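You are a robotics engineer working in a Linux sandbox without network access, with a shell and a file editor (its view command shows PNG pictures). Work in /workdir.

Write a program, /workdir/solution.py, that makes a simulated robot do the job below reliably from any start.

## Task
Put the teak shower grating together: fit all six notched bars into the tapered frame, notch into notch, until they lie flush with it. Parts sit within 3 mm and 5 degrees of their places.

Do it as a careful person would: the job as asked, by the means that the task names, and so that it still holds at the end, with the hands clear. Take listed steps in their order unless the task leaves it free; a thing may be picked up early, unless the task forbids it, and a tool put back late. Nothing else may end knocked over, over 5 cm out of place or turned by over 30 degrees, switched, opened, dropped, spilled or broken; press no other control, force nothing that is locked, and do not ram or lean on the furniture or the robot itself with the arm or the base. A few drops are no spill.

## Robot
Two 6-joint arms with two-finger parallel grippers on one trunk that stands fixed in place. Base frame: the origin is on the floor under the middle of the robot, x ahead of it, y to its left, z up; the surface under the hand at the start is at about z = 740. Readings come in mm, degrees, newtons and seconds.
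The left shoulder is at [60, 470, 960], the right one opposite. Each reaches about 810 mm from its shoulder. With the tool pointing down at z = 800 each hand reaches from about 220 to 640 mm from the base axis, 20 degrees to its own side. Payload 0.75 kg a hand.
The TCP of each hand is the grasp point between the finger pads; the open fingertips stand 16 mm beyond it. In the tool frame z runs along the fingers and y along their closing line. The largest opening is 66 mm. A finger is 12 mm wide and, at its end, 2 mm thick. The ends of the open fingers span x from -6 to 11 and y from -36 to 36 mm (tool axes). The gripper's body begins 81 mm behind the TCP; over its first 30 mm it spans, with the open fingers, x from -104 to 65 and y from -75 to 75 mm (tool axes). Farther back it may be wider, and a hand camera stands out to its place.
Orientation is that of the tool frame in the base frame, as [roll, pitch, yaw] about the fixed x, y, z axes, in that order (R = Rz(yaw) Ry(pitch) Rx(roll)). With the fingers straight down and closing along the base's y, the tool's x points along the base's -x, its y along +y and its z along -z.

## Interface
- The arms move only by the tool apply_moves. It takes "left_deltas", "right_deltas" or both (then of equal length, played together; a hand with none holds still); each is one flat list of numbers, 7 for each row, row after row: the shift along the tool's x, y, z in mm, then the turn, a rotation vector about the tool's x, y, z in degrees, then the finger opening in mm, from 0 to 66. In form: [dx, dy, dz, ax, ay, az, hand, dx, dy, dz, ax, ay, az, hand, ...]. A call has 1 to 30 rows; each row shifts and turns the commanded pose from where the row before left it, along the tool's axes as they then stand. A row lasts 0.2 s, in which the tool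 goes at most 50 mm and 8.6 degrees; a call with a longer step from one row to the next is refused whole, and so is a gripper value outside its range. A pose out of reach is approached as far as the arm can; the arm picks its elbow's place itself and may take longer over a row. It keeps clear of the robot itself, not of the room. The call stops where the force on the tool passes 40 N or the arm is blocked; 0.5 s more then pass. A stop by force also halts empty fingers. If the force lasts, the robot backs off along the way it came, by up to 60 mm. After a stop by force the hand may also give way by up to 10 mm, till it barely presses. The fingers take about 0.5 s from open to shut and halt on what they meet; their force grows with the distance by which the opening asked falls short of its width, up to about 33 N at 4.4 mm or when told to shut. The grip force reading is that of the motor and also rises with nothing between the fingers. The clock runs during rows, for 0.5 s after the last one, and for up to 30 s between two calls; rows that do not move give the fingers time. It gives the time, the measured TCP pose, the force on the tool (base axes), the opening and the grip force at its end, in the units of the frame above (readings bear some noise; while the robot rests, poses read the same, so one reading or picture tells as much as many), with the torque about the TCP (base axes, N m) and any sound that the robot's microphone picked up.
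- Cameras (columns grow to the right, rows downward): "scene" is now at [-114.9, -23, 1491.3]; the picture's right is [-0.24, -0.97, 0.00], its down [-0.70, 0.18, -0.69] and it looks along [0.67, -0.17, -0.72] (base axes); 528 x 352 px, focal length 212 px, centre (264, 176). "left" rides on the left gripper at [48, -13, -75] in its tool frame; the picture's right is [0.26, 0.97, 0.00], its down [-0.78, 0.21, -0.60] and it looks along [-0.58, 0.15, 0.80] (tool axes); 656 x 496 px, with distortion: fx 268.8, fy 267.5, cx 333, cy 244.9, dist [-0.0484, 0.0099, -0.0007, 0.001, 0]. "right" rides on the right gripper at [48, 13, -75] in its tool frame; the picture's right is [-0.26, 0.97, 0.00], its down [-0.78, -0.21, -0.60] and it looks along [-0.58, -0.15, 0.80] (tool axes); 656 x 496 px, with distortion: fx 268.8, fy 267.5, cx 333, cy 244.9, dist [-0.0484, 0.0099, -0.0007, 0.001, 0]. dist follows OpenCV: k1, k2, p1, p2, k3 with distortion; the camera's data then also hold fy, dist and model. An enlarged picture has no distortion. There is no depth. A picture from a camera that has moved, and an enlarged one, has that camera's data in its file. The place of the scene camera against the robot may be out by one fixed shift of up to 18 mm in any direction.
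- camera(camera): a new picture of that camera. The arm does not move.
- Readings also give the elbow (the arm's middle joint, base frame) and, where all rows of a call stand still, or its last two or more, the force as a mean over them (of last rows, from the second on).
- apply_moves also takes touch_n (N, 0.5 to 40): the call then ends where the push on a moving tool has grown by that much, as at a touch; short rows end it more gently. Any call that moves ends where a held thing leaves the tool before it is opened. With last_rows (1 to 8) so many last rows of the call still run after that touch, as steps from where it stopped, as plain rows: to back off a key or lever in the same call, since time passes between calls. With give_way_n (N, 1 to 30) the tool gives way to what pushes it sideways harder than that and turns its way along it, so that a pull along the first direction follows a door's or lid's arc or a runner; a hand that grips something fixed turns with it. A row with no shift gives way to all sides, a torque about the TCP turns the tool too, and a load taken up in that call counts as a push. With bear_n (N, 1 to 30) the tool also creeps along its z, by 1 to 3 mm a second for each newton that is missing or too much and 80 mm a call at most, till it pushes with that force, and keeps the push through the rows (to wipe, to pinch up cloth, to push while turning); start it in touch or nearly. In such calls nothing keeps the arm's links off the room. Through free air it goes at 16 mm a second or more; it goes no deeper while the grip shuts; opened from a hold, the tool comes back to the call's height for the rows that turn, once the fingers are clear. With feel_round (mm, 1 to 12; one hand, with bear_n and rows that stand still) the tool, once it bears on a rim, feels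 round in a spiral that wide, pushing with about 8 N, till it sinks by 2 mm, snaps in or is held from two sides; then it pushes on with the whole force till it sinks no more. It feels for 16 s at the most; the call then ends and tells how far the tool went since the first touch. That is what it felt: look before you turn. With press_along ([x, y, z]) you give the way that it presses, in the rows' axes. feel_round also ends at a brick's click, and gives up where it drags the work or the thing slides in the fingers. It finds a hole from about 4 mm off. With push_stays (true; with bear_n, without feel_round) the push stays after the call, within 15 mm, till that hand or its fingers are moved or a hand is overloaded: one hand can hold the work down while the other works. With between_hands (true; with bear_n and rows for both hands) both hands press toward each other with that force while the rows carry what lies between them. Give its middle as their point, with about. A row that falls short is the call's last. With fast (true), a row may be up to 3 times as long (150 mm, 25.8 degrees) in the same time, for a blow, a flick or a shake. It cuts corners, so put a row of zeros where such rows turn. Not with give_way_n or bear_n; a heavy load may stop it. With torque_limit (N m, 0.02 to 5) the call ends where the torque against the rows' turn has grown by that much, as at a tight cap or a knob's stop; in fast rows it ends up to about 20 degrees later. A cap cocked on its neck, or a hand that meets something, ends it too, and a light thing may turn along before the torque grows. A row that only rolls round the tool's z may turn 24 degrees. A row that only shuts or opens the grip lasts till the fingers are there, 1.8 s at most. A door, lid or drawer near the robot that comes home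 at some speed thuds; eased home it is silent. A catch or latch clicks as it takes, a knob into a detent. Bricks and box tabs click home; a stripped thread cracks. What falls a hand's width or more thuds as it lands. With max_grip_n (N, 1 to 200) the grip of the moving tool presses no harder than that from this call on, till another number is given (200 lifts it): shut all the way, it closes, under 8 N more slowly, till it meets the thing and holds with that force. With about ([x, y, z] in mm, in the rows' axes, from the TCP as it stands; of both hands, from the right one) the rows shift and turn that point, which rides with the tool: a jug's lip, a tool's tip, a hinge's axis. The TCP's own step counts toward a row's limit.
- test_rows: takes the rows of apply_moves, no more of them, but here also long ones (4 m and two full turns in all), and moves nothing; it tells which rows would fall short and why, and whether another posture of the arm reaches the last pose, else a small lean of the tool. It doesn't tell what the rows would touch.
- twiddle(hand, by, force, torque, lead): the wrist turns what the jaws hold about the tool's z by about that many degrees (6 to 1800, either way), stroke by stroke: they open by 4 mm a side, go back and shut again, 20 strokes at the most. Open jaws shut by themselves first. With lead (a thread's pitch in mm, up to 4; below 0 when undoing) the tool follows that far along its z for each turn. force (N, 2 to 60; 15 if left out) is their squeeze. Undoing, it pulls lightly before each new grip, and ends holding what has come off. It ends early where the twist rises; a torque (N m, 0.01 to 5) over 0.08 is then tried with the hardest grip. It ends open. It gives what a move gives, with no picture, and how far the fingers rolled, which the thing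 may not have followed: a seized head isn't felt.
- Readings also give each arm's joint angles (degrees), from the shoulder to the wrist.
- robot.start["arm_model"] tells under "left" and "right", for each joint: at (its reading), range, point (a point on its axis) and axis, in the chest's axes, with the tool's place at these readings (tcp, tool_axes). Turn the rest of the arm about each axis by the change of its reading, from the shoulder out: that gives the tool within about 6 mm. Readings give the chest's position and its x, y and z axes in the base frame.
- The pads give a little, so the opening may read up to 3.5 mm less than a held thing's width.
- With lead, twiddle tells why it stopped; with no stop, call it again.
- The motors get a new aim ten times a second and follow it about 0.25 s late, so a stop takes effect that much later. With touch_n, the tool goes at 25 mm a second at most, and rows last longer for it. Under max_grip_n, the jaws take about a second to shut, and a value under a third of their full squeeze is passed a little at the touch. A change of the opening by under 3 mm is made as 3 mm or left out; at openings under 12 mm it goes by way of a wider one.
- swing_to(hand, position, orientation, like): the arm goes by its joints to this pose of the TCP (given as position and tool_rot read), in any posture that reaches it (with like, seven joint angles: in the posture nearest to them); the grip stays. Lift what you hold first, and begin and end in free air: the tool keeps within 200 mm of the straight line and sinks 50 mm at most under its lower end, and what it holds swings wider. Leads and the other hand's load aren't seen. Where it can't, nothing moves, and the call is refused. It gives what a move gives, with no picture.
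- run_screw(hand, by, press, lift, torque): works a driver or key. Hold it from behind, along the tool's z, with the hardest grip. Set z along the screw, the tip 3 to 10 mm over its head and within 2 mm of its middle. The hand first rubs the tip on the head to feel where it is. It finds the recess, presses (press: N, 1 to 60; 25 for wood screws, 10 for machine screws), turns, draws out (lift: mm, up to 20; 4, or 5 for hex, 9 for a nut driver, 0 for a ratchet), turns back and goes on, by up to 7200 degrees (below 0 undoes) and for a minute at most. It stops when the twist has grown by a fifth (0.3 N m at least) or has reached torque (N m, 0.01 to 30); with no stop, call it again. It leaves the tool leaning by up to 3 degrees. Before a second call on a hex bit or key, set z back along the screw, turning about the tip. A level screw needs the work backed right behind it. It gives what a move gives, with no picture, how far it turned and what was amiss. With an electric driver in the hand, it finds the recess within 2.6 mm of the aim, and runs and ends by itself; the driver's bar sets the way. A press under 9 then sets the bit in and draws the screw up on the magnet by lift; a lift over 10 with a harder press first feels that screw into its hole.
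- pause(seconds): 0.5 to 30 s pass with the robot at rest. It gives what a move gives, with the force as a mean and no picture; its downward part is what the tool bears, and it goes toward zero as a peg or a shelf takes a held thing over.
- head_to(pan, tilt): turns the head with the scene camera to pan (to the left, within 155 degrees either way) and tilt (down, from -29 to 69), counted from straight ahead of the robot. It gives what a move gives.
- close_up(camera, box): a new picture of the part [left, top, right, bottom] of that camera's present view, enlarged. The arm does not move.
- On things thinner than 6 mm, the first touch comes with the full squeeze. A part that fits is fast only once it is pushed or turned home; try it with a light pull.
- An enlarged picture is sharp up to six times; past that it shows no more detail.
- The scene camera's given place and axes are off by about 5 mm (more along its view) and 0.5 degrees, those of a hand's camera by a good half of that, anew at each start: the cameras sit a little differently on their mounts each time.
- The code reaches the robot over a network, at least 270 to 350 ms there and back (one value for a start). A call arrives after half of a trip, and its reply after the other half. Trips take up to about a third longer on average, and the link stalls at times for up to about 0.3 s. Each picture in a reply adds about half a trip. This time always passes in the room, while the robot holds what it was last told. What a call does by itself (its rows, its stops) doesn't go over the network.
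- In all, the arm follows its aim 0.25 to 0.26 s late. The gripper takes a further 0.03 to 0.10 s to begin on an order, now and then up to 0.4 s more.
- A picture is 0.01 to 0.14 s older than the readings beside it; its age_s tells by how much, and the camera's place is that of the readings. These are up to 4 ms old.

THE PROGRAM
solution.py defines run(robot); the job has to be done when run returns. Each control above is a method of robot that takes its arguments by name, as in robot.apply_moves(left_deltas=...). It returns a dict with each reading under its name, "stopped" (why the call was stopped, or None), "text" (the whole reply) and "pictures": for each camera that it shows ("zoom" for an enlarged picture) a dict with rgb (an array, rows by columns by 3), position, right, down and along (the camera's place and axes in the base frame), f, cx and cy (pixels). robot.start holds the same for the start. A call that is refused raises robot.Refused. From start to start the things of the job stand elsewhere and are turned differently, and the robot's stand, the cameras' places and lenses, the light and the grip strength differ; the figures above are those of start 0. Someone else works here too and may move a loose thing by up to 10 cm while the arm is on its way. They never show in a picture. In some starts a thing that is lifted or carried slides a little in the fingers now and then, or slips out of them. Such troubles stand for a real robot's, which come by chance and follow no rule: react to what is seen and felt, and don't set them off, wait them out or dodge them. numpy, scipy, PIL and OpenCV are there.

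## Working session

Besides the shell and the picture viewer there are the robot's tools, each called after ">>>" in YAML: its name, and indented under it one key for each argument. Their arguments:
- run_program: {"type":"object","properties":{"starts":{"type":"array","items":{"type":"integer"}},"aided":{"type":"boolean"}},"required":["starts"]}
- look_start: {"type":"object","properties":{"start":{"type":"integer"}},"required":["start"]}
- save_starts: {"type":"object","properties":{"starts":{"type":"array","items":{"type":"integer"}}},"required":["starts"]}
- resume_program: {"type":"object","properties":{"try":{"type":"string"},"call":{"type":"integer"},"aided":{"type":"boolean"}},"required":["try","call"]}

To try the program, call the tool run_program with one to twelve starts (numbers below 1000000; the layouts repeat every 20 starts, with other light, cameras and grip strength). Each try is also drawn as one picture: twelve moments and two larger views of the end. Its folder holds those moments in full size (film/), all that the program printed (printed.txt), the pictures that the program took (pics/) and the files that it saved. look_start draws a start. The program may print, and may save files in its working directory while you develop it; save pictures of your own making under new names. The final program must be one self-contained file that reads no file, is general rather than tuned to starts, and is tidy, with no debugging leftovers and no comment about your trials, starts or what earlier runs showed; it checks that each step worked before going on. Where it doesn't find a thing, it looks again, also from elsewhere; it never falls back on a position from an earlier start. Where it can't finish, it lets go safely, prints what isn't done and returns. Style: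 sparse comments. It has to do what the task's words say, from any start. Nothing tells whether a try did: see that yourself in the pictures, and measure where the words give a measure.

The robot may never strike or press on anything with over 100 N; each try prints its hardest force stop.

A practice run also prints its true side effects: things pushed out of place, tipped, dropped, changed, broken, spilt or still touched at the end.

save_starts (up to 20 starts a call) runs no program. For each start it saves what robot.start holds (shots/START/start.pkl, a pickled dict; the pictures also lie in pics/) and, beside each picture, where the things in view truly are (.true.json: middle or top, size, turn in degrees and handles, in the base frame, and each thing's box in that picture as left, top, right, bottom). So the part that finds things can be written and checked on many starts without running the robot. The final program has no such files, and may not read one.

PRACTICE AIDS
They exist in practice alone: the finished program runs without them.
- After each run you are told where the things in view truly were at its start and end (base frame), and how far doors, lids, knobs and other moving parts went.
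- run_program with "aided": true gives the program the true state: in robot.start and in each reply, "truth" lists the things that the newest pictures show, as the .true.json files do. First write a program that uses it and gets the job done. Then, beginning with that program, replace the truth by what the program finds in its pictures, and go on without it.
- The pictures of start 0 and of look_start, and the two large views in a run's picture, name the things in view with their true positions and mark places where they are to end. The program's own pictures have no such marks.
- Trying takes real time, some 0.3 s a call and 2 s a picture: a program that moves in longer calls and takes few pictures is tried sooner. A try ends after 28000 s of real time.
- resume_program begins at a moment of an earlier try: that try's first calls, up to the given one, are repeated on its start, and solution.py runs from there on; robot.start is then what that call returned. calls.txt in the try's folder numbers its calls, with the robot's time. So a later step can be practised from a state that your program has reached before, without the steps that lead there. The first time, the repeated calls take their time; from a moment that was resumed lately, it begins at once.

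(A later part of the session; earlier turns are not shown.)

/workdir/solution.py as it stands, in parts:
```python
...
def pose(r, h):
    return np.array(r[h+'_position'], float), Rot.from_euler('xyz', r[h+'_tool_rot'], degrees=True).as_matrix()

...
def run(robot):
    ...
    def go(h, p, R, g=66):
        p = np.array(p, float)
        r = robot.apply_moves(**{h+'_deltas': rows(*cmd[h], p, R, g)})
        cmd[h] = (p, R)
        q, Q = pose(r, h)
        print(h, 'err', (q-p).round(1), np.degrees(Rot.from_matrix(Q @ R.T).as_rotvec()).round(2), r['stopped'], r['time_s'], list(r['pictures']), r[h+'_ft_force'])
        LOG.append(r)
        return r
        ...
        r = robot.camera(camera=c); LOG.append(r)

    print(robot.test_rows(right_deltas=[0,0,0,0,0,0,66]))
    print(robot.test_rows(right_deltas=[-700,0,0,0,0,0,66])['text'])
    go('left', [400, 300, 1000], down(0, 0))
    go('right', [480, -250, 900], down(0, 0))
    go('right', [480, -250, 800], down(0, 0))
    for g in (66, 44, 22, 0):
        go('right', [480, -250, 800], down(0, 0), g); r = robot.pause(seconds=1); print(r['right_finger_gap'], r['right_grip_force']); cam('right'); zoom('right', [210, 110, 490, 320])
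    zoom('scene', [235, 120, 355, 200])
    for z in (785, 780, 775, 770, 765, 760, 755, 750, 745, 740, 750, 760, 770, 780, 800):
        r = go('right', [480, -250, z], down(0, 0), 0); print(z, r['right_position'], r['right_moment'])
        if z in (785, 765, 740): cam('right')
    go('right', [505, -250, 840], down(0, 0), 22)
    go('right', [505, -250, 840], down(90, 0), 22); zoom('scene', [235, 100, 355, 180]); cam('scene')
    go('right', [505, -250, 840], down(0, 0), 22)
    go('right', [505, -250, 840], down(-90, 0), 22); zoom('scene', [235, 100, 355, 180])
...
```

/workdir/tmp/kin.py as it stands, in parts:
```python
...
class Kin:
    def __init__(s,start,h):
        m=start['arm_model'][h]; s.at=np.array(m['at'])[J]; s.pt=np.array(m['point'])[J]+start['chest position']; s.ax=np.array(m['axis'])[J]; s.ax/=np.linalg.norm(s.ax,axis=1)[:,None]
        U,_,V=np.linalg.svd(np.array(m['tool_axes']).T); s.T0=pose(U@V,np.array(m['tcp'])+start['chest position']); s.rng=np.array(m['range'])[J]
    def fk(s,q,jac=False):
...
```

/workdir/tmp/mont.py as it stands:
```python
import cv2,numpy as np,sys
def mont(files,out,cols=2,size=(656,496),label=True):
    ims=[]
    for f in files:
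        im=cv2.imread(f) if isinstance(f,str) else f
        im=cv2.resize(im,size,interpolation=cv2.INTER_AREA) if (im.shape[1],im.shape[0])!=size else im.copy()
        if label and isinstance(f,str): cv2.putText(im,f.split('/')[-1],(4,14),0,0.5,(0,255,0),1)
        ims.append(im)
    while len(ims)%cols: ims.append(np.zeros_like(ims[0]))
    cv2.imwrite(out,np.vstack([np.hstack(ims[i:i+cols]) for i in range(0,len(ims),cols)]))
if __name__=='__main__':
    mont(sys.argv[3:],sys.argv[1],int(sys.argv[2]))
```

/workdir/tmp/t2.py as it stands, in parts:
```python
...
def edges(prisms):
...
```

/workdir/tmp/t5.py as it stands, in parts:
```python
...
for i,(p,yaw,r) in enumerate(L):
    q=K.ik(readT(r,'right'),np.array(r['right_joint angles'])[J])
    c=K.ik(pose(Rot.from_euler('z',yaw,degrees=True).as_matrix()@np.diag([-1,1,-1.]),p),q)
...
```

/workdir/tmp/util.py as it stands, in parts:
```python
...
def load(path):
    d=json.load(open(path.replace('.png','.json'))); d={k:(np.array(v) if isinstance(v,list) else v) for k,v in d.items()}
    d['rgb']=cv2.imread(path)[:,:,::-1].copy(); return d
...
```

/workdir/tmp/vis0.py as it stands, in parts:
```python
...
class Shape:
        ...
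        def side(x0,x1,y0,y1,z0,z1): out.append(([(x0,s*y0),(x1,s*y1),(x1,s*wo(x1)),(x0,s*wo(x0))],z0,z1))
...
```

```bash
mkdir -p /workdir/src && cd /workdir && cat > src/a_geometry.py <<'E'
"""Fits three bearers and three cross slats into the frame of a teak shower grating.

World axes are the frame's: x toward its narrow end, y to the left, z = 0 at its top.
A bar's x runs along it, its z is 0 at its top, and a slat's y points to its narrow side.
Units are mm, degrees and N.
"""
import itertools

import cv2
import numpy as np
from numpy.linalg import inv, norm
from scipy.spatial import cKDTree

RAD = np.pi / 180
FELT = -26.0
BOARD = np.array([164.0, 389.0])
SIDE = 22.0
PITCH = 50.0
TAPER = 0.25
SLAT_X = {'long slat': -PITCH, 'medium slat': 0.0, 'short slat': PITCH}


class Trouble(Exception):
    """A step did not work; the job goes on from a new look."""


def pose(R=np.eye(3), p=(0, 0, 0)):
    T = np.eye(4)
    T[:3, :3], T[:3, 3] = R, p
    return T


def rotation(vector):
    return cv2.Rodrigues(np.asarray(vector, float) * RAD)[0]


def rotation_vector(R):
    w = np.array([R[2, 1] - R[1, 2], R[0, 2] - R[2, 0], R[1, 0] - R[0, 1]]) / 2
    return w / max(norm(w), 1e-12) * np.arctan2(norm(w), (np.trace(R) - 1) / 2) / RAD


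def shifted(x=0.0, y=0.0, z=0.0):
    return pose(p=(x, y, z))


def turned(roll=0.0, pitch=0.0, yaw=0.0):
    return pose(rotation([0, 0, yaw]) @ rotation([0, pitch, 0]) @ rotation([roll, 0, 0]))


def from_axes(axes, position):
    U, _, V = np.linalg.svd(np.array(axes, float).T)
    return pose(U @ V, position)


def apply(T, points):
    return np.asarray(points, float) @ T[:3, :3].T + T[:3, 3]


def wrap(angle):
    return (angle + 180) % 360 - 180


def bearing(vector):
    return np.arctan2(vector[1], vector[0]) / RAD


class Shape:
    """A union of upright four-sided prisms, with samples along its outer edges."""

    def __init__(self, prisms, step):
        up = np.array([0, 0, 1.0])
        normals, limits, corners, samples = [], [], [], []
        for outline, low, high in prisms:
            q = np.array(outline, float)
            if cv2.contourArea(q.astype(np.float32), True) < 0:
                q = q[::-1]
            e = np.roll(q, -1, 0) - q
            n = np.c_[e[:, 1], -e[:, 0], np.zeros(4)] / norm(e, axis=1)[:, None]
            normals.append(np.r_[n, [up, -up]])
            limits.append(np.r_[(n[:, :2] * q).sum(1), high, -low])
            top, foot = np.c_[q, [high] * 4], np.c_[q, [low] * 4]
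            corners.append(np.r_[top, foot])
            for i in range(4):
                for a, b, m in ((top[i - 1], top[i], up), (foot[i - 1], foot[i], -up), (foot[i], top[i], n[i])):
                    length = norm(b - a)
                    count = max(1, int((length - 2) / step))
                    for t in 1 + (np.arange(count) + 0.5) * (length - 2) / count:
                        samples.append((a + t * (b - a) / length, (b - a) / length, n[i - 1], m))
        self.normals, self.limits, self.corners = np.array(normals), np.array(limits), np.array(corners)
        points, along, a, b = np.array(samples).transpose(1, 0, 2)
        keep = ~np.any([self.holds(points + 0.3 * d) for d in (a - b, b - a, a + b)], axis=0)
        self.points, self.along, self.outward = points[keep], along[keep], (a + b)[keep]

    def holds(self, points):
        return (self.normals @ points.T < self.limits[..., None]).all(1).any(0)

    def first_hit(self, origin, rays):
        room = (self.limits - self.normals @ origin)[..., None].astype(np.float32)
        rate = (self.normals @ rays.T).astype(np.float32) + 1e-9
        t = room / rate
        enter, leave = np.where(rate < 0, t, -np.inf).max(1), np.where(rate > 0, t, np.inf).min(1)
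        return np.where((enter < leave) & (enter > 0), enter, np.inf).min(0)


def strip(x0, x1, y0, y1, z0, z1, slope0=0.0, slope1=0.0):
    """A prism between the lines y = y0 + slope0 x and y = y1 + slope1 x."""
    return [(x0, y0 + slope0 * x0), (x1, y0 + slope0 * x1), (x1, y1 + slope1 * x1), (x0, y1 + slope1 * x0)], z0, z1


def teeth(end, gap):
    """The four stretches that three notches leave of a length from -end to end."""
    stops = [-end] + [middle + side * gap for middle in (-PITCH, 0, PITCH) for side in (-1, 1)] + [end]
    return list(zip(stops[::2], stops[1::2]))


def frame_shape():
    outer, inner, back, wide, clear, gap, floor = 116.5, 89.1, 100.9, 129.8, 102.4, 11.2, -11.4
    prisms = []
    for s in (1, -1):
        k = -s * TAPER
        prisms.append(strip(s * inner, s * outer, -wide, wide, FELT, floor, TAPER, -TAPER))
        prisms.append(strip(s * back, s * outer, -wide, wide, floor, 0, TAPER, -TAPER))
        for i, (a, b) in enumerate(teeth(wide, gap)):
            prisms.append(strip(s * inner, s * back, a, b, floor, 0, TAPER * (i == 0), -TAPER * (i == 3)))
        prisms.append(strip(-inner, inner, s * clear, s * wide, FELT, floor, k, k))
        prisms += [strip(a, b, s * clear, s * wide, floor, 0, k, k) for a, b in teeth(inner, gap)]
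        prisms += [strip(x - gap, x + gap, s * 114.3 + k * x, s * wide, floor, 0, 0, k) for x in SLAT_X.values()]
    return Shape(prisms, 3)


def board_shape():
    (x, y), top = BOARD, FELT + 8
    prisms = []
    for s in (1, -1):
        prisms.append(strip(s * x, s * (x + 7), -y - 7, y + 7, FELT, top))
        prisms.append(strip(-x, x, s * y, s * (y + 7), FELT, top))
        prisms.append(strip(s * 118, s * 132, -60, 60, FELT, top))
        prisms.append(strip(-44, 34, s * 131.3, s * 145.7, FELT, top, -s * TAPER, -s * TAPER))
    return Shape(prisms, 6)


def bar_shape(kind):
    w, gap, half = 10.85, 11.25, -SIDE / 2
    if kind == 'bearer':
        upper = [strip(a, b, -w, w, half - 0.3, 0) for a, b in teeth(100.3, gap)]
        return Shape(upper + [strip(-88.8, 88.8, -w, w, -SIDE, half - 0.3)], 2)
    shoulder = 102.2 - TAPER * SLAT_X[kind]
    prisms = [strip(-shoulder - 11.7, shoulder + 11.7, -w, w, half, 0)]
    for i, (a, b) in enumerate(teeth(shoulder, gap)):
        da, db = TAPER * w * (i == 0), TAPER * w * (i == 3)
        prisms.append(([(a - da, -w), (b + db, -w), (b - db, w), (a + da, w)], -SIDE, half))
    return Shape(prisms, 2)
E
cat > src/b_vision.py <<'E'


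class Body:
    """A thing whose pose against its parent is uncertain; all bodies share one covariance."""

    def __init__(self, belief, local, spread, parent=None, shape=None):
        self.belief, self.local, self.parent, self.shape = belief, local, parent, shape
        self.index = np.arange(6) + 6 * len(belief.bodies)
        belief.bodies.append(self)
        belief.cov = np.pad(belief.cov, (0, 6))
        self.forget(spread)

    def forget(self, spread):
        self.belief.cov[self.index] = self.belief.cov[:, self.index] = 0
        self.loosen(spread)

    def loosen(self, spread):
        self.belief.cov[self.index, self.index] += np.square(spread)

    def world(self):
        return self.local if self.parent is None else self.parent.world() @ self.local

    def nudge(self, change):
        self.local = self.local @ pose(rotation(change[3:]), change[:3])

    def own_screws(self):
        T = self.world()
        turn = T[:3, :3] * RAD
        return np.block([[T[:3, :3], np.cross(T[:3, 3], turn.T).T], [np.zeros((3, 3)), turn]])

    def screws(self):
        """How the body moves in the world for a change of each unknown."""
        S = np.zeros((6, len(self.belief.cov))) if self.parent is None else self.parent.screws()
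        S[:, self.index] = self.own_screws()
        return S


def woodness(rgb):
    """1 on teak and 0 on felt, in shadow too."""
    warmth = np.log((rgb[..., 0] + 8) / (rgb[..., 2] + 8))
    grey = (warmth > -0.15) & (warmth < 0.35) & (rgb[..., 1] > 80) & (rgb[..., 1] < 240)
    base = np.median(warmth[grey]) if grey.sum() > 200 else 0.15
    return np.clip((warmth - base - 0.08) / 0.35, 0, 1).astype(np.float32)


def sample(image, uv):
    flat = uv.reshape(len(uv), -1, 2).astype(np.float32)
    values = cv2.remap(image, flat[..., 0], flat[..., 1], cv2.INTER_LINEAR, borderMode=cv2.BORDER_REPLICATE)
    return values.reshape(uv.shape[:-1] + image.shape[2:])


class View:
    """A picture without distortion, and the camera that took it."""

    def __init__(self, picture, camera):
        self.camera, self.f = camera, picture['f']
        self.centre = np.array([picture['cx'], picture['cy']]) - 0.5
        self.rgb = cv2.GaussianBlur(picture['rgb'].astype(np.float32), (0, 0), 0.7)
        self.wood = woodness(self.rgb)
        self.size = np.array(self.wood.shape[::-1])
        self.hidden = np.zeros_like(self.wood)

    def depth(self, points):
        return apply(inv(self.camera.world()), points)[..., 2]

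    def pixels(self, points):
        q = apply(inv(self.camera.world()), points)
        return q[..., :2] / np.maximum(q[..., 2:], 1e-3) * self.f + self.centre

    def cover(self, hulls, margin):
        mask = np.zeros(self.wood.shape, np.uint8)
        for points in hulls:
            if self.depth(points).min() > 5:
                cv2.fillConvexPoly(mask, cv2.convexHull(np.round(self.pixels(points)).astype(np.int32)), 1)
        return cv2.dilate(mask, np.ones((2 * margin + 1,) * 2, np.uint8)).astype(np.float32)

    def from_above(self, image, half, height, scale):
        x, y = np.meshgrid(*[np.arange(-h, h + 1e-6, scale) for h in half], indexing='ij')
        points = np.stack([x, y, np.full(x.shape, height)], -1)
        return sample(image, self.pixels(points)), points


class Sight:
    """The edge samples of one body that a view should show."""

    def __init__(self, view, body, others):
        self.view, self.body = view, body
        T, shape, eye = body.world(), body.shape, view.camera.world()[:3, 3]
        points = apply(T, shape.points + 0.2 * shape.outward)
        uv = view.pixels(points)
        keep = np.flatnonzero((view.depth(points) > 30) & (uv > 3).all(1) & (uv < view.size - 4).all(1))
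        keep = keep[view.hidden[tuple(np.round(uv[keep, ::-1]).astype(int).T)] == 0]
        rays = points[keep] - eye
        hit = np.full(len(keep), np.inf)
        for other in {body, *others}:
            back = inv(other.world())
            hit = np.minimum(hit, other.shape.first_hit(apply(back, eye), rays @ back[:3, :3].T))
        ground = eye + rays * ((FELT - eye[2]) / np.minimum(rays[:, 2:], -1e-6))
        on_felt = np.isinf(hit) & (abs(ground[:, :2]) < BOARD).all(1)
        self.keep, self.on_felt = keep[hit > 1], on_felt[hit > 1]
        self.place()

    def place(self):
        T, shape, view = self.body.world(), self.body.shape, self.view
        self.points = apply(T, shape.points[self.keep])
        self.uv = view.pixels(self.points)
        along, outward = (view.pixels(self.points + 0.2 * d[self.keep] @ T[:3, :3].T) - self.uv
                          for d in (shape.along, shape.outward))
        self.along = along / (norm(along, axis=1, keepdims=True) + 1e-9)
        across = self.along[:, ::-1] * [-1, 1]
        self.across = across * np.where((across * outward).sum(1, keepdims=True) < 0, -1, 1)
        self.grain = np.hypot(0.3, 0.2 * view.f / view.depth(self.points))

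    def jacobian(self):
        slope = np.stack([((self.view.pixels(self.points + d) - self.uv) * self.across).sum(1)
                          for d in np.eye(3) * 0.01], 1) / 0.01
        return np.c_[slope, np.cross(self.points, slope)] @ (self.body.screws() - self.view.camera.screws())

    def profile(self, image, offsets):
        line = self.uv[:, None] + offsets[:, None] * self.across[:, None]
        return sum(sample(image, line + d * self.along[:, None]) for d in (-1.2, 0, 1.2)) / 3

    def contrast(self, offsets):
        profile = self.profile(self.view.rgb, offsets)
        return norm(profile[:, 2:] - profile[:, :-2], axis=2) / 25

    def outline(self, offsets):
        return self.profile(self.view.wood, offsets - 1) - self.profile(self.view.wood, offsets + 1)

    def search(self, reach):
        """Finds each edge: far off by the change from wood to felt, close by through any contrast."""
        near = reach <= 5
        offsets = np.arange(-7, 7.1, 0.5)
        offset, weight = strongest(self.contrast(offsets), offsets[1:-1], reach)
        weight *= near
        if not near.all():
            offsets = np.arange(-int(reach.max()) - 3, int(reach.max()) + 3.1)
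            far_offset, far_weight = strongest(self.outline(offsets) * 2, offsets, reach)
            offset = np.where(near, offset, far_offset)
            weight = np.where(near, weight, far_weight * (far_weight > 0.5) * self.on_felt)
        self.found = self.uv + offset[:, None] * self.across
        self.weight = weight * (sample(self.view.hidden, self.found) == 0)
        self.reach = reach

    def matches(self):
        """For each sample, from 0 to 1, how well the picture bears it out."""
        if not len(self.keep):
            return np.zeros(0)
        offsets = np.arange(-2.5, 2.6, 0.5)
        offset, weight = strongest(self.contrast(offsets), offsets[1:-1], np.full(len(self.keep), 2.0))
        sharp = np.clip(weight * 2.5, 0, 1) * (abs(offset) < 0.6 + self.grain)
        inside, outside = self.profile(self.view.wood, np.array([-2.0, 2.0])).T
        return np.where(self.on_felt, np.clip((inside - outside) * 2.5, 0, 1), sharp)


def strongest(strength, offsets, reach):
    """Place and height of the best peak in each row, favouring those near the middle."""
    a, b, c = strength[:, :-2], strength[:, 1:-1], strength[:, 2:]
    distance = offsets[1:-1] / reach[:, None]
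    merit = b * (b >= a) * (b >= c) * np.exp(-distance ** 2 / 2) * (abs(distance) < 1.5)
    rows, best = np.arange(len(merit)), merit.argmax(1)
    a, b, c = a[rows, best], b[rows, best], c[rows, best]
    fine = np.clip((a - c) / 2 / np.minimum(a - 2 * b + c, -1e-6), -1, 1) * (offsets[1] - offsets[0])
    return offsets[best + 1] + fine, np.minimum(b, 1) * (merit[rows, best] > 0.12)


class Belief:
    """The poses of all bodies, kept true by fitting their edges to pictures."""

    def __init__(self):
        self.bodies, self.cov = [], np.zeros((0, 0))

    def save(self):
        return [dict(vars(body)) for body in self.bodies], self.cov.copy()

    def restore(self, saved):
        for body, state in zip(self.bodies, saved[0]):
            vars(body).update(state)
        self.cov = saved[1].copy()

    def nudge(self, change):
        for body in self.bodies:
            body.nudge(change[body.index])

    def fit(self, look, first=None):
        """Fits the sights that look() gives and returns them; first is a change to start from."""
        total = np.zeros(len(self.cov)) if first is None else first.copy()
        self.nudge(total)
        information = prior = inv(self.cov)
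        sights, moved = [], np.inf
        for limit in (60, 40, 26, 16, 10, 6.5, 4.5, 3, 2):
            if moved > 3:
                sights, moved = [s for s in look() if len(s.keep)], 0
                for s in sights:
                    J = s.jacobian()
                    s.doubt = 3 * np.sqrt((J @ self.cov * J).sum(1))
            if limit > 6.5 and all(s.doubt.max() < limit * 0.65 for s in sights):
                continue
            for s in sights:
                s.search(np.maximum(np.minimum(s.doubt, limit), 2.5 * s.grain + 1))
            before, slopes = [s.uv for s in sights], [s.jacobian() for s in sights]
            for _ in range(4):
                information, pull = prior.copy(), -prior @ total
                for s, J in zip(sights, slopes):
                    miss = ((s.found - s.uv) * s.across).sum(1)
                    scale = np.maximum(s.reach / 3, s.grain)
                    weight = s.weight / (1 + (miss / scale) ** 2) ** 2 / scale ** 2 / 6
                    information += J.T @ (J * weight[:, None])
                    pull += J.T @ (weight * miss)
                change = np.linalg.solve(information, pull)
                total += change
                self.nudge(change)
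                for s in sights:
                    s.place()
            moved += max((abs(s.uv - uv).max() for s, uv in zip(sights, before)), default=0)
        self.cov = inv((information + information.T) / 2)
        return look()


def agreement(sights):
    matches = np.concatenate([s.matches() for s in sights] + [np.zeros(0)])
    return matches.sum() / (len(matches) + 5)
E
```

```text
(no output)
```

```bash
cd /workdir && cat > src/c_arm.py <<'E'


DOWN = pose(np.diag([-1.0, 1, -1]))
JOINTS = [0, 1, 3, 4, 5, 6]
STIFFNESS = np.array([4900.0, 4900, 3500, 1700, 1700, 1700])
# Finger corners in tool axes, y counted outward from the pad.
FINGER = np.array([(9.3, 0, 14.4), (-0.8, 0, 14.4), (-16.5, 4.3, -30), (9.3, 2.3, 14.4), (15.2, 15.1, -15),
                   (-30, 7, -68), (-30, 32, -68), (33, 4, -40), (33, 28, -40), (33, 4, -54), (33, 28, -54)])
CUBE = np.array(list(itertools.product((-1, 1), repeat=3)))


class FingerSight(Sight):
    """The dark outline of a hand's own fingers, which tells how its camera is mounted."""

    def __init__(self, view, arm):
        self.view, self.body = view, arm
        self.keep = np.arange(len(arm.shape.points))
        self.on_felt = self.keep >= 0
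        self.place()

    def outline(self, offsets):
        inside, outside = (self.profile(self.view.rgb, offsets + d).max(2) + 10 for d in (-1.5, 1.5))
        return np.log(outside / inside) / 2


class FingerEdges:
    def __init__(self, fingers):
        t = np.linspace(0.1, 0.9, 24)[:, None]
        lines = [(f[a], f[b], out) for f in fingers for a, b, out in ((1, 2, f[2] - f[4]), (3, 4, f[4] - f[2]))]
        self.points = np.concatenate([a + t * (b - a) for a, b, _ in lines])
        self.along = np.repeat([(b - a) / norm(b - a) for a, b, _ in lines], len(t), 0)
        self.outward = np.repeat([out / norm(out) for _, _, out in lines], len(t), 0)


class Arm(Body):
    """One arm; its unknowns are the errors of its joint readings."""

    def __init__(self, belief, robot, name, base):
        start = robot.start
        model, chest = start['arm_model'][name], np.array(start['chest position'])
        self.robot, self.name = robot, name
        self.zero = self.q = self.looked_at = np.array(model['at'])[JOINTS]
        self.pivots = np.array(model['point'])[JOINTS] + chest
        self.axes = np.array(model['axis'])[JOINTS]
        self.axes /= norm(self.axes, axis=1, keepdims=True)
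        self.tool = from_axes(model['tool_axes'], model['tcp'] + chest)
        self.errors = np.zeros(6)
        super().__init__(belief, self.tool, [0.8, 0.8, 1.0, 2.2, 2.2, 2.0], base)
        self.read(start)
        self.command, self.opening = self.q, 66.0
        self.lag = np.array([[-0.18, -0.4, -0.45, -0.1, -0.2, -0.2], [0.22, 1.6, 0.4, 0.12, 0.3, 0.3]])
        self.mount = inv(self.kinematics(self.q)[0]) @ camera_pose(start['pictures'][name])
        self.camera = Body(belief, self.mount, [3, 3, 3, 0.35, 0.35, 0.35], self)
        self.held = None

    def kinematics(self, q):
        """The tool's pose in base axes, and each joint's axis and pivot."""
        T, axes, pivots = np.eye(4), [], []
        for axis, pivot, angle in zip(self.axes, self.pivots, q - self.zero):
            axes.append(T[:3, :3] @ axis)
            pivots.append(T[:3, :3] @ pivot + T[:3, 3])
            R = rotation(axis * angle)
            T = T @ pose(R, pivot - R @ pivot)
        return T @ self.tool, np.array(axes), np.array(pivots)

    def joints_for(self, goal, q):
        for _ in range(40):
            T, axes, pivots = self.kinematics(q)
            miss = np.r_[goal[:3, 3] - T[:3, 3], rotation_vector(goal[:3, :3] @ T[:3, :3].T)]
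            if abs(miss).max() < 1e-3:
                return q
            step = np.linalg.solve(np.c_[np.cross(axes, T[:3, 3] - pivots) * RAD, axes].T, miss)
            q = q + step * min(1, 10 / abs(step).max())
        raise Trouble('a place is out of reach')

    def nudge(self, change):
        self.errors = self.errors + change
        self.local = self.kinematics(self.q + self.errors)[0]

    def own_screws(self):
        _, axes, pivots = self.kinematics(self.q + self.errors)
        base = self.parent.world()
        axes = axes @ base[:3, :3].T * RAD
        return np.c_[np.cross(apply(base, pivots), axes), axes].T

    def locate(self, tool):
        self.q = self.joints_for(tool, self.q)
        self.nudge(0)

    def read(self, reply):
        self.q = np.array(reply[self.name + '_joint angles'])[JOINTS]
        self.locate(shifted(*reply[self.name + '_position']) @ turned(*reply[self.name + '_tool_rot']))
        self.gap, self.force = reply[self.name + '_finger_gap'], np.array(reply[self.name + '_ft_force'])

    def fingers(self):
        return [(FINGER + [0, self.gap / 2, 0]) * [1, side, 1] for side in (1, -1)]

    def hulls(self):
        """Point sets whose hulls cover the arm in the scene camera's picture."""
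        hand = self.fingers() + [CUBE * [85, 75, 40] + [-20, 0, -121], CUBE * 28 + self.mount[:3, 3] + [5, 0, -15]]
        pivots = apply(self.parent.world(), self.kinematics(self.q + self.errors)[2])
        links = [np.r_[pivots[i] + CUBE * 40, pivots[j] + CUBE * 40] for i, j in ((1, 2), (2, 4), (4, 5))]
        return [apply(self.world(), points) for points in hand] + links

    def posture(self, T):
        """How far the wrist is from the shoulder, its bearing, and how far the hand is turned from that."""
        wrist = T[..., :3, 3] - 200 * T[..., :3, 2] - apply(self.parent.world(), self.pivots[1])
        azimuth = bearing(wrist.T)
        return norm(wrist, axis=-1), azimuth, wrap(bearing(-T[..., :3, 0].T) - azimuth)

    def strain(self, T):
        """A cost of the tool pose; infinite where the arm should not go."""
        distance, _, twist = self.posture(T)
        cost = (np.maximum(distance - 540, 0) / 25) ** 2 + (twist / 140) ** 4
        return np.where((distance < 586) & (distance > 230) & (abs(twist) < 160), cost, np.inf)

    def path(self, start, goal, pace):
        (_, a0, t0), (_, a1, t1) = self.posture(start), self.posture(goal)
        swing = t1 - t0 + wrap(a1 - a0)
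        tilt = rotation_vector(rotation([0, 0, -swing]) @ goal[:3, :3] @ start[:3, :3].T)
        shift = goal[:3, 3] - start[:3, 3]
        count = int(max(norm(shift) / pace, (abs(swing) + norm(tilt)) / min(7, pace / 3))) + 1
        return [pose(rotation([0, 0, swing * t]) @ rotation(tilt * t) @ start[:3, :3], start[:3, 3] + shift * t)
                for t in np.arange(1, count + 1) / count]

    def play(self, commands, **options):
        """Sends joint commands as rows; tells whether all of them ran."""
        rows, T = [], self.kinematics(self.command)[0]
        for command in commands:
            goal = self.kinematics(command)[0]
            step = inv(T) @ goal
            turn = rotation_vector(step[:3, :3])
            count = int(max(norm(step[:3, 3]) / 49, norm(turn) / 8.4)) + 1
            rows += [[*rotation(turn * -i / count) @ step[:3, 3] / count, *turn / count, self.opening]
                     for i in range(count)]
            T = goal
        for i in range(0, len(rows), 30):
            reply = self.robot.apply_moves(**{self.name + '_deltas': np.ravel(rows[i:i + 30]).tolist()}, **options)
            self.read(reply)
            if reply['stopped']:
                self.command = self.q
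                return False
        self.command = commands[-1]
        return True

    def plan(self, start, goals, pace):
        """Joint angles along the way, and how far each joint will trail its command there."""
        q, lag, steps = self.q, np.clip(self.q - self.command, *self.lag), []
        to_base = inv(self.parent.world())
        for goal in goals:
            for T in self.path(start, goal, pace):
                new = self.joints_for(to_base @ T, q + self.errors) - self.errors
                lag = np.clip(lag - (new - q) * (self.lag[1] - self.lag[0]) / 0.07, *self.lag)
                steps.append((new, lag))
                q = new
            start = goal
        return steps

    def move(self, *goals, pace=35):
        """Moves through free air, then slackens the joints so that they don't creep."""
        steps, before = self.plan(self.world(), goals, pace), self.q
        commands = [q - lag for q, lag in steps]
        q, lag = steps[-1]
        if not self.play(commands + [commands[-1], q - self.lag.mean(0)]):
            raise Trouble('the %s arm was stopped' % self.name)
        trailed = self.q - commands[-1]
        for edge in self.lag:
            learn = (lag == edge) & (abs(q - before) > 0.1)
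            edge += learn * np.clip(trailed - edge, -0.5, 0.5) * 0.5
        self.lag[1] = np.maximum(self.lag[1], self.lag[0] + 0.05)

    def miss(self, goal):
        step = inv(goal) @ self.world()
        return max(norm(step[:3, 3]), 4 * norm(rotation_vector(step[:3, :3])))

    def settle(self, goal, within=1.5, tries=3):
        for _ in range(tries):
            if self.miss(goal) > within:
                self.move(goal, pace=12)

    def set_opening(self, opening, rows=3):
        self.opening = float(opening)
        self.play([self.command] * rows)


def camera_pose(picture):
    return from_axes([picture['right'], picture['down'], picture['along']], picture['position'])
E
cat > tmp/build.py <<'E'
import sys,glob
src=''.join(open(f).read() for f in sorted(glob.glob('/workdir/src/[a-e]_*.py')))
if len(sys.argv)>1:
    for f in sys.argv[1:]: src+='\n\n'+open('/workdir/src/'+f+'.py').read()
open('/workdir/solution.py','w').write(src)
E
cat > tmp/lib.py <<'E'
import glob,sys,pickle,json,time
sys.path.insert(0,'/workdir/tmp')
for _f in sorted(glob.glob('/workdir/src/[a-e]_*.py')): exec(compile(open(_f).read(),_f,'exec'))
from util import load
from mont import mont
np.set_printoptions(suppress=True,linewidth=200,precision=2)
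def draw(view,sights,s=1.5):
    im=cv2.resize(view.rgb[:,:,::-1].astype(np.uint8),None,fx=s,fy=s,interpolation=cv2.INTER_CUBIC)
    h=cv2.resize(view.hidden,im.shape[1::-1],interpolation=cv2.INTER_NEAREST).astype(np.uint8)
    cv2.drawContours(im,cv2.findContours(h,cv2.RETR_LIST,cv2.CHAIN_APPROX_NONE)[0],-1,(255,128,0),1)
    for t in sights:
        if t.view is not view or not len(t.keep): continue
        for u,m,f in zip(t.uv,t.matches(),t.on_felt):
            cv2.circle(im,tuple(np.round(((u+.5)*s-.5)*8).astype(int)),8,((255,255,0) if f else (0,255,0)) if m>.5 else (255,0,255),-1,cv2.LINE_AA,3)
    return im
E
cat > tmp/t6.py <<'E'
import sys; sys.path.insert(0,'tmp')
from lib import *
class R: start=pickle.load(open('shots/0/start.pkl','rb'))
B=Belief()
frame=Body(B,np.eye(4),[1e-3]*6,shape=frame_shape()); board=Body(B,np.eye(4),[1,1,.3,.05,.05,.2],shape=board_shape())
base=Body(B,shifted(-505,250,-778),[15,15,8,.1,.1,2])
arm=Arm(B,R,'right',base)
p=load('runs/004_start0/pics/062_zoom.png')
scene=Body(B,camera_pose(p),[8,8,8,.4,.4,.4],base)
bars=[Body(B,shifted(x,y,-4)@turned(yaw=a),[2,2,.3,.2,.1,1],shape=bar_shape(k)) for k,x,y,a in [('bearer',10,215,0),('medium slat',0,275,180),('bearer',-10,335,0),('short slat',0,-220,180),('bearer',0,-280,0),('long slat',0,-340,0)]]
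things=[frame,board]+bars
ims=[]
vs=[View(load(f'runs/004_start0/pics/{n}_zoom.png'),scene) for n in ('062','063','064')]
t=time.time(); ss=B.fit(lambda:[Sight(v,b,things) for v in vs for b in things]); print(time.time()-t,agreement(ss))
for b in things: print(b.world()[:3,3],rotation_vector(b.world()[:3,:3]))
print(base.world()[:3,3])
ims+=[draw(v,ss,2) for v in vs]
for n,g in (('010',66),('015',44),('020',22)):
    p=load(f'runs/006_start0/pics/{n}_zoom.png'); arm.gap=g; arm.locate(camera_pose(p)@inv(arm.mount)); arm.shape=FingerEdges(arm.fingers())
    v=View(p,arm.camera); B.fit(lambda:[FingerSight(v,arm)]); print((inv(arm.mount)@arm.camera.local)[:3,3])
for n,g in (('009',66),('014',44),('019',22)):
    p=load(f'runs/006_start0/pics/{n}_right.png'); arm.gap=g; arm.locate(camera_pose(p)@inv(arm.mount)); arm.shape=FingerEdges(arm.fingers())
    K=np.array([[p['f'],0,p['cx']-.5],[0,p['fy'],p['cy']-.5],[0,0,1]]); K2=K.copy(); K2[1,1]=K2[0,0]
    p['rgb']=cv2.undistort(p['rgb'],K,p['dist'],None,K2)
    v=View(p,arm.camera); v.hidden=v.cover([apply(arm.world(),f) for f in arm.fingers()],3)
    arm.loosen([.1]*6)
    t=time.time(); ss=B.fit(lambda:[Sight(v,b,things) for b in things]); print(time.time()-t,agreement(ss),arm.errors)
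    ims.append(draw(v,ss+[FingerSight(v,arm)],1.5))
mont(ims,'tmp/a.png',2,(984,700))
E
python3 tmp/t6.py
```

```text
0.780794620513916 0.8835670021581211
[ 0. -0.  0.] [-0. -0. -0.]
[-1.18  1.02 -0.09] [0.01 0.01 0.  ]
[ 10.05 214.45  -4.02] [0.   0.01 0.03]
[  0.06 274.23  -4.04] [  -0.03    0.08 -179.96]
[ -9.96 334.33  -4.03] [ 0.03  0.02 -0.01]
[   0.28 -219.6    -4.05] [  0.04   0.08 179.93]
[   0.31 -279.57   -4.04] [-0.08  0.02 -0.09]
[   0.22 -339.34   -4.05] [ 0.02  0.01 -0.04]
[-501.92  248.58 -779.89]
[-1.53  1.61  3.24]
[-1.56  1.53  3.28]
[-1.61  1.49  3.32]
0.10696911811828613 0.7991201610516615 [-0.14  0.07  0.07 -0.24  1.78 -0.52]
0.06335854530334473 0.7843459559523541 [-0.11  0.06  0.07 -0.17  1.83 -0.5 ]
0.05612802505493164 0.7256283192099005 [-0.13  0.1   0.02 -0.15  1.83 -0.53]
```

View /workdir/tmp/a.png

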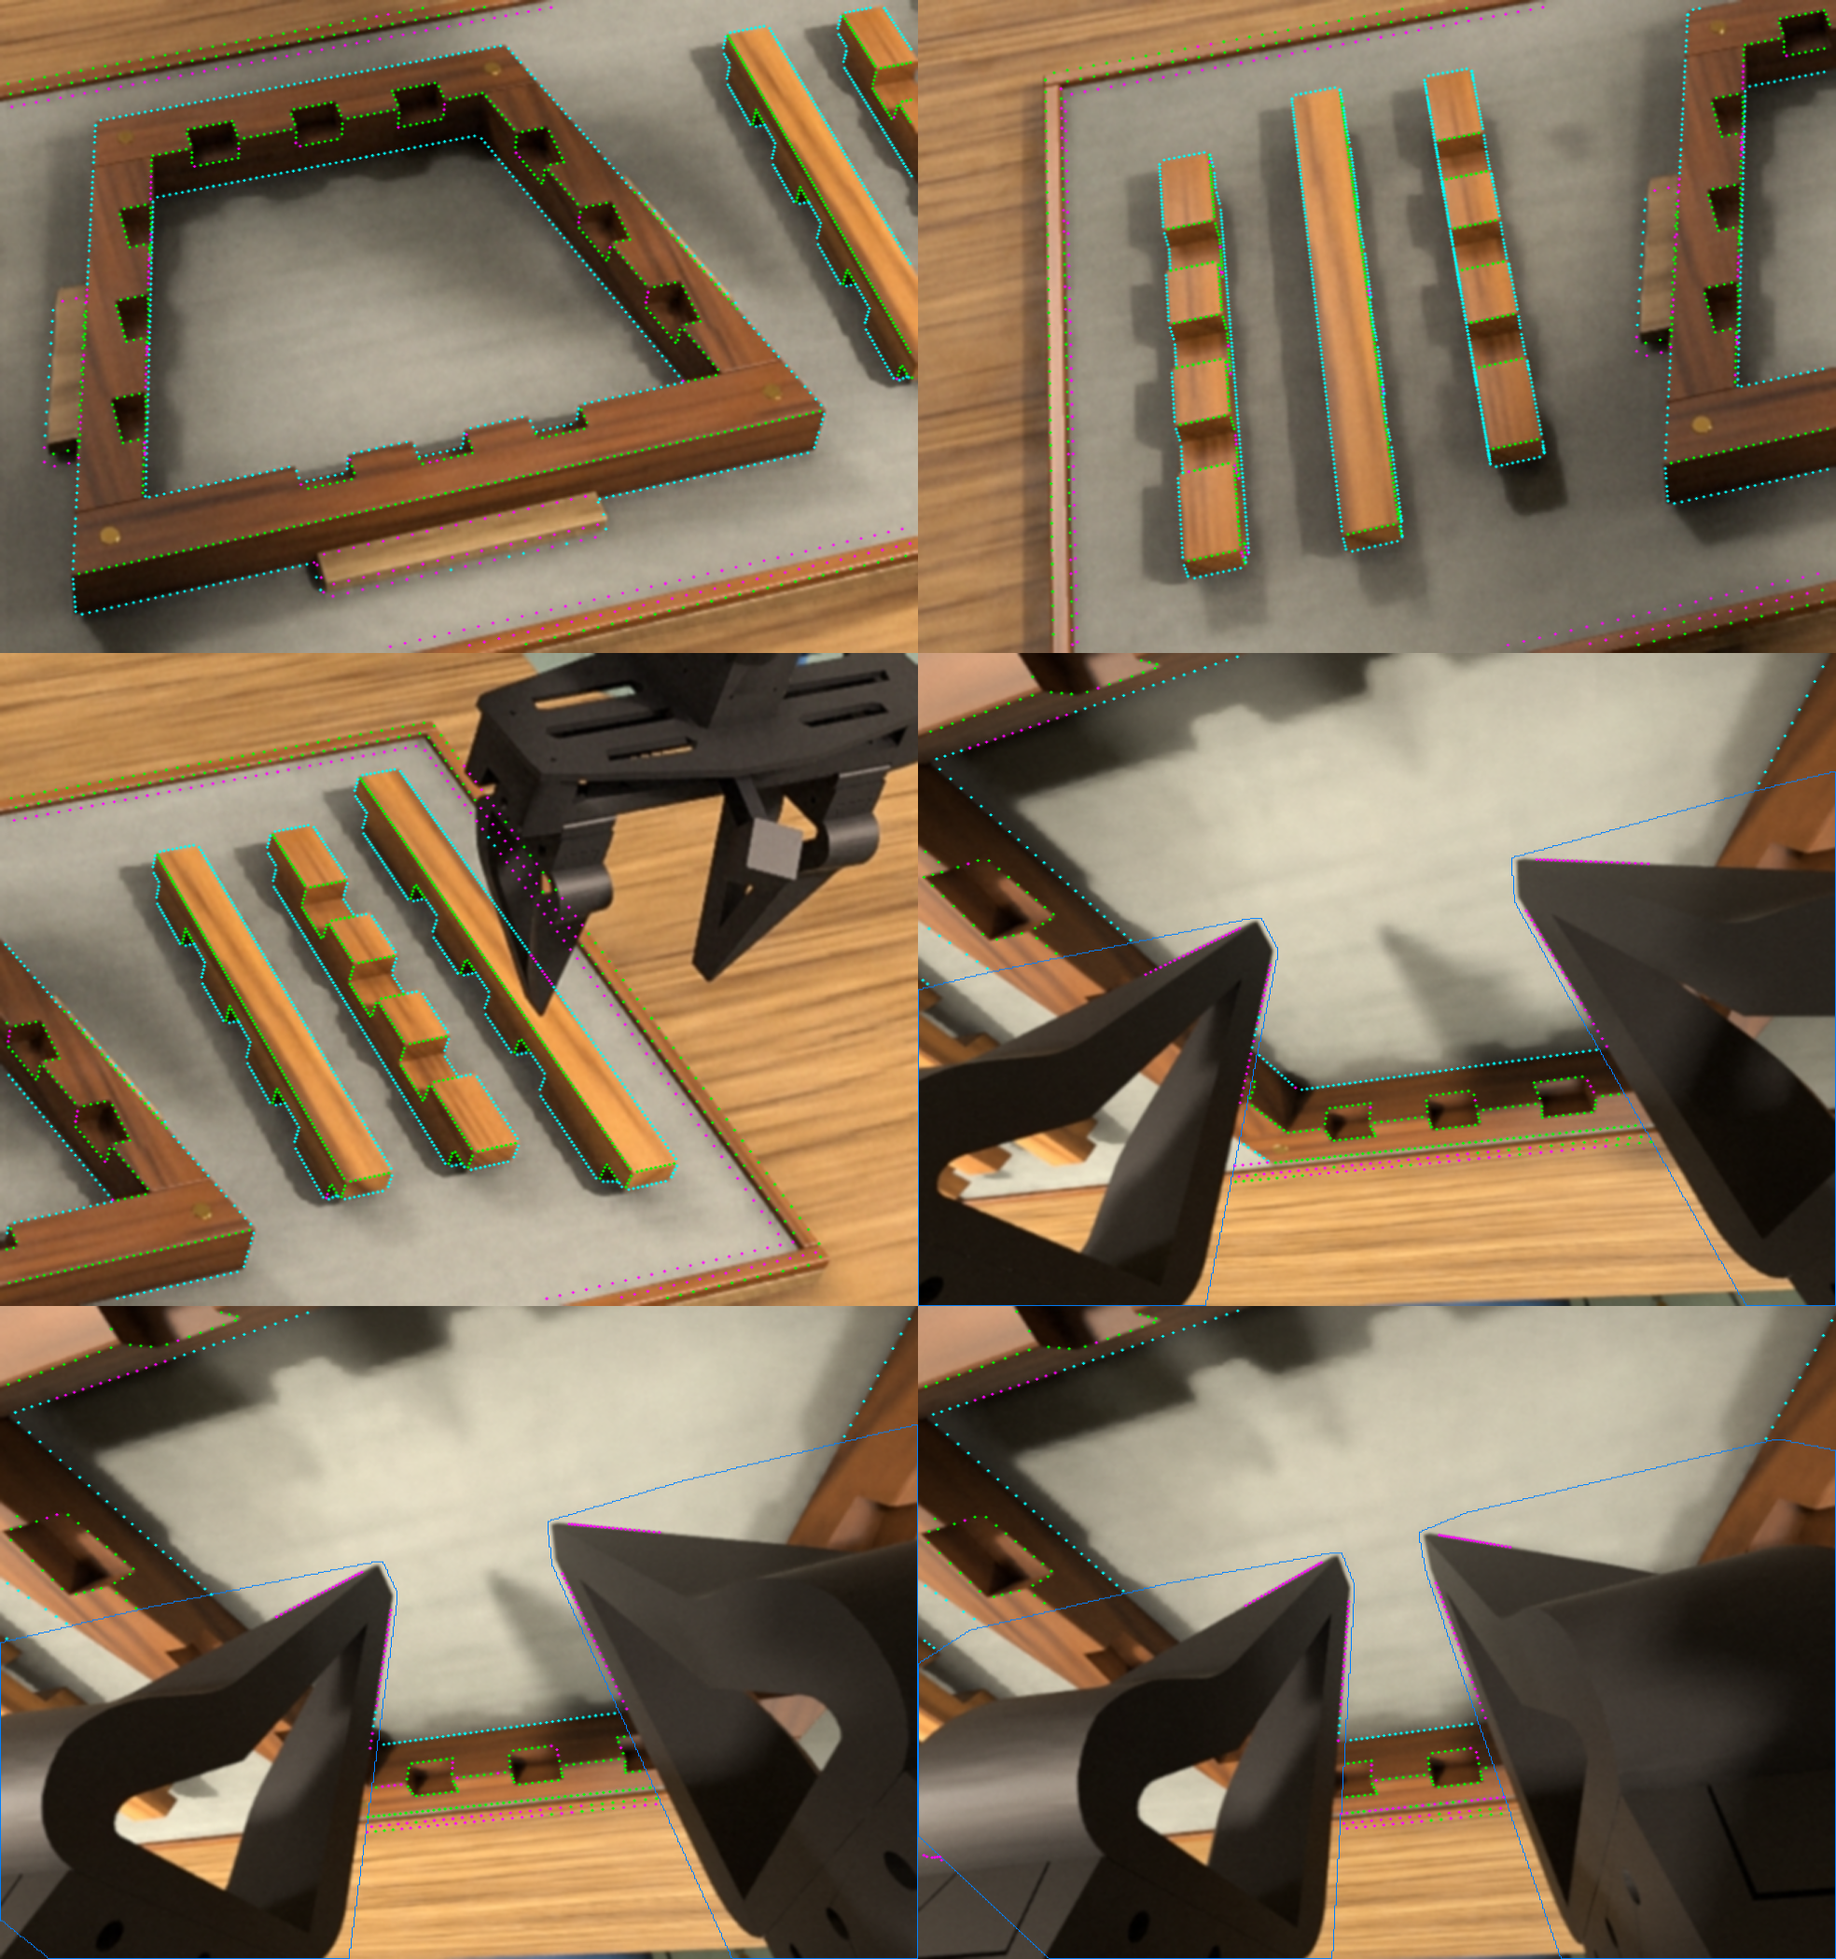

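```bash
cd /workdir && cat > tmp/t7.py <<'E'
import sys; sys.path.insert(0,'tmp')
from lib import *
from scipy.optimize import minimize
class R: start=pickle.load(open('shots/0/start.pkl','rb'))
B=Belief()
frame=Body(B,np.eye(4),[1e-3]*6,shape=frame_shape()); board=Body(B,np.eye(4),[1e-3]*6,shape=board_shape())
base=Body(B,shifted(-505,250,-778),[15,15,8,.1,.1,2])
arms={h:Arm(B,R,h,base) for h in ('left','right')}
p=load('runs/004_start0/pics/062_zoom.png')
scene=Body(B,camera_pose(p),[8,8,8,.4,.4,.4],base)
bars=[Body(B,shifted(x,y,-4)@turned(yaw=a),[.1,.1,.1,.1,.02,.02],shape=bar_shape(k)) for k,x,y,a in [('bearer',10,215,0),('medium slat',0,275,180),('bearer',-10,335,0),('short slat',0,-220,180),('bearer',0,-280,0),('long slat',0,-340,0)]]
things=[frame]+bars
vs=[View(load(f'runs/004_start0/pics/{n}_zoom.png'),scene) for n in ('062','063','064')]
ss=B.fit(lambda:[Sight(v,b,things+[board]) for v in vs for b in things])
for n,h in [('003_right','right'),('010_right','right'),('017_right','right'),('024_right','right'),('030_right','right'),('033_right','right'),('040_right','right'),('048_left','left'),('055_left','left')]:
    arm=arms[h]
    p=load(f'runs/004_start0/pics/{n}.png'); q0=arm.q; arm.locate(camera_pose(p)@inv(arm.mount)); arm.shape=FingerEdges(arm.fingers())
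    K=np.array([[p['f'],0,p['cx']-.5],[0,p['fy'],p['cy']-.5],[0,0,1]]); K2=K.copy(); K2[1,1]=K2[0,0]
    p['rgb']=cv2.undistort(p['rgb'],K,p['dist'],None,K2)
    v=View(p,arm.camera); B.fit(lambda:[FingerSight(v,arm)]); v.hidden=v.cover([apply(arm.world(),f) for f in arm.fingers()],3)
    arm.loosen([.3]*6)
    t=time.time(); ss=B.fit(lambda:[Sight(v,b,things+[board]) for b in things]); print(n,round(time.time()-t,2),round(agreement(ss),2),arm.q,arm.errors,base.world()[:3,3])
    c=Body(B,arm.camera.world(),[1e-3]*6); v.camera=c; vs.append(v)
def mk(x=168,y=393,w=7,h=8,c0=118,c1=130,cl=60,s0=131.3,s1=143.7,sa=-40,sb=40,ch=8,rot=0):
    top=FELT+h; prisms=[]
    for s in (1,-1):
        prisms.append(strip(s * x, s * (x + w), -y - w, y + w, FELT, top))
        prisms.append(strip(-x, x, s * y, s * (y + w), FELT, top))
        prisms.append(strip(s * c0, s * c1, -cl, cl, FELT, FELT+ch))
        prisms.append(strip(sa, sb, s * s0, s * s1, FELT, FELT+ch, -s * TAPER, -s * TAPER))
    return Shape(prisms,6)
par=dict(x=168,y=393,w=7,h=8,c0=118,c1=130,cl=60,s0=131.3,s1=143.7,sa=-40,sb=40,ch=8)
def score(par):
    board.shape=mk(**par); tot=0;n=0
    for v in vs:
        s=Sight(v,board,[frame])
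        if len(s.keep): c=np.minimum(s.contrast(np.array([-.5,0,.5]))[:,0],2); tot+=c.sum(); n+=len(c)
    return tot/n
for rng in (np.arange(-3,3.1,1),np.arange(-1,1.1,.5)):
    for k in par:
        sc=[score({**par,k:par[k]+d}) for d in rng]; par[k]+=rng[np.argmax(sc)]
    print(par,score(par))
ims=[draw(v,[Sight(v,b,things+[board]) for b in things+[board]],1.5) for v in vs]
mont([ims[i] for i in (0,1,3,5,9,10)],'tmp/a.png',2,(984,700))
E
python3 tmp/t7.py
```

```text
003_right 0.2 0.95 [25.52 33.57 65.49  4.45 89.59 24.95] [-0.14  0.13  0.13 -0.05  1.74 -0.52] [-498.67  248.72 -777.47]
010_right 0.12 0.95 [25.21 35.88 65.99  0.55 77.7  24.93] [-0.22  0.13  0.13 -0.1   1.78 -0.6 ] [-498.64  249.06 -777.4 ]
017_right 0.16 0.92 [ 20.92  29.76  80.6    0.38  71.51 110.09] [-0.2   0.13  0.22 -0.24  1.82 -0.51] [-498.53  249.5  -777.33]
024_right 0.14 0.92 [ 30.23  35.36  67.58   0.05  76.76 -59.58] [-0.27  0.04  0.37 -0.02  1.77 -0.6 ] [-498.19  249.46 -777.24]
030_right 0.25 0.83 [ -0.89  27.39  92.28   0.53  61.67 -91.29] [-0.26 -0.11  0.58 -0.    1.78 -0.6 ] [-498.07  250.22 -776.97]
033_right 0.12 0.96 [-6.49 24.49 89.85  0.89 67.78 -7.48] [-0.27 -0.11  0.55  0.04  1.77 -0.6 ] [-498.09  250.16 -776.9 ]
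040_right 0.15 0.96 [-2.74 25.14 93.18  0.77 61.19 86.61] [-0.39 -0.13  0.47  0.09  1.85 -0.74] [-498.05  250.05 -777.02]Traceback (most recent call last):
  File "/workdir/tmp/t7.py", line 17, in <module>
    p=load(f'runs/004_start0/pics/{n}.png'); q0=arm.q; arm.locate(camera_pose(p)@inv(arm.mount)); arm.shape=FingerEdges(arm.fingers())
                                                       ~~~~~~~~~~^^^^^^^^^^^^^^^^^^^^^^^^^^^^^^^
  File "/workdir/src/c_arm.py", line 87, in locate
    self.q = self.joints_for(tool, self.q)
             ~~~~~~~~~~~~~~~^^^^^^^^^^^^^^
  File "/workdir/src/c_arm.py", line 74, in joints_for
    raise Trouble('a place is out of reach')
lib.Trouble: a place is out of reach
```

```bash
cd /workdir && python3 - <<'E'
import re
s=open('tmp/t7.py').read()
s=s.replace("q0=arm.q;","arm.q=np.array(pickle.load(open('runs/004_start0/log.pkl','rb'))[0] and Q[n]) if h=='left' else arm.q;")
s=s.replace("for n,h in [(","""Q={}
for r in pickle.load(open('runs/004_start0/log.pkl','rb')):
    if 'left_joint angles' in r: ql=np.array(r['left_joint angles'])[JOINTS]
    if 'left' in r.get('pictures',{}): Q[['048_left','055_left'][len(Q)]]=ql
print(Q)
for n,h in [(""")
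open('tmp/t7.py','w').write(s)
E
python3 tmp/t7.py
```

```text
{'048_left': array([ 43.7,  61.1,  14.6,   0.3, 103.9,  43.6]), '055_left': array([ 39.9,  45.8,  55.9,   0.1,  80.3, -50.1])}
003_right 0.21 0.95 [25.52 33.57 65.49  4.45 89.59 24.95] [-0.14  0.13  0.13 -0.05  1.74 -0.52] [-498.67  248.72 -777.47]
010_right 0.13 0.95 [25.21 35.88 65.99  0.55 77.7  24.93] [-0.22  0.13  0.13 -0.1   1.78 -0.6 ] [-498.64  249.06 -777.4 ]
017_right 0.17 0.92 [ 20.92  29.76  80.6    0.38  71.51 110.09] [-0.2   0.13  0.22 -0.24  1.82 -0.51] [-498.53  249.5  -777.33]
024_right 0.16 0.92 [ 30.23  35.36  67.58   0.05  76.76 -59.58] [-0.27  0.04  0.37 -0.02  1.77 -0.6 ] [-498.19  249.46 -777.24]
030_right 0.27 0.83 [ -0.89  27.39  92.28   0.53  61.67 -91.29] [-0.26 -0.11  0.58 -0.    1.78 -0.6 ] [-498.07  250.22 -776.97]
033_right 0.13 0.96 [-6.49 24.49 89.85  0.89 67.78 -7.48] [-0.27 -0.11  0.55  0.04  1.77 -0.6 ] [-498.09  250.16 -776.9 ]
040_right 0.14 0.96 [-2.74 25.14 93.18  0.77 61.19 86.61] [-0.39 -0.13  0.47  0.09  1.85 -0.74] [-498.05  250.05 -777.02]Traceback (most recent call last):
  File "/workdir/tmp/t7.py", line 22, in <module>
    p=load(f'runs/004_start0/pics/{n}.png'); arm.q=np.array(pickle.load(open('runs/004_start0/log.pkl','rb'))[0] and Q[n]) if h=='left' else arm.q; arm.locate(camera_pose(p)@inv(arm.mount)); arm.shape=FingerEdges(arm.fingers())
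                                                                                                                                                    ~~~~~~~~~~^^^^^^^^^^^^^^^^^^^^^^^^^^^^^^^
  File "/workdir/src/c_arm.py", line 87, in locate
    self.q = self.joints_for(tool, self.q)
             ~~~~~~~~~~~~~~~^^^^^^^^^^^^^^
  File "/workdir/src/c_arm.py", line 74, in joints_for
    raise Trouble('a place is out of reach')
lib.Trouble: a place is out of reach
```

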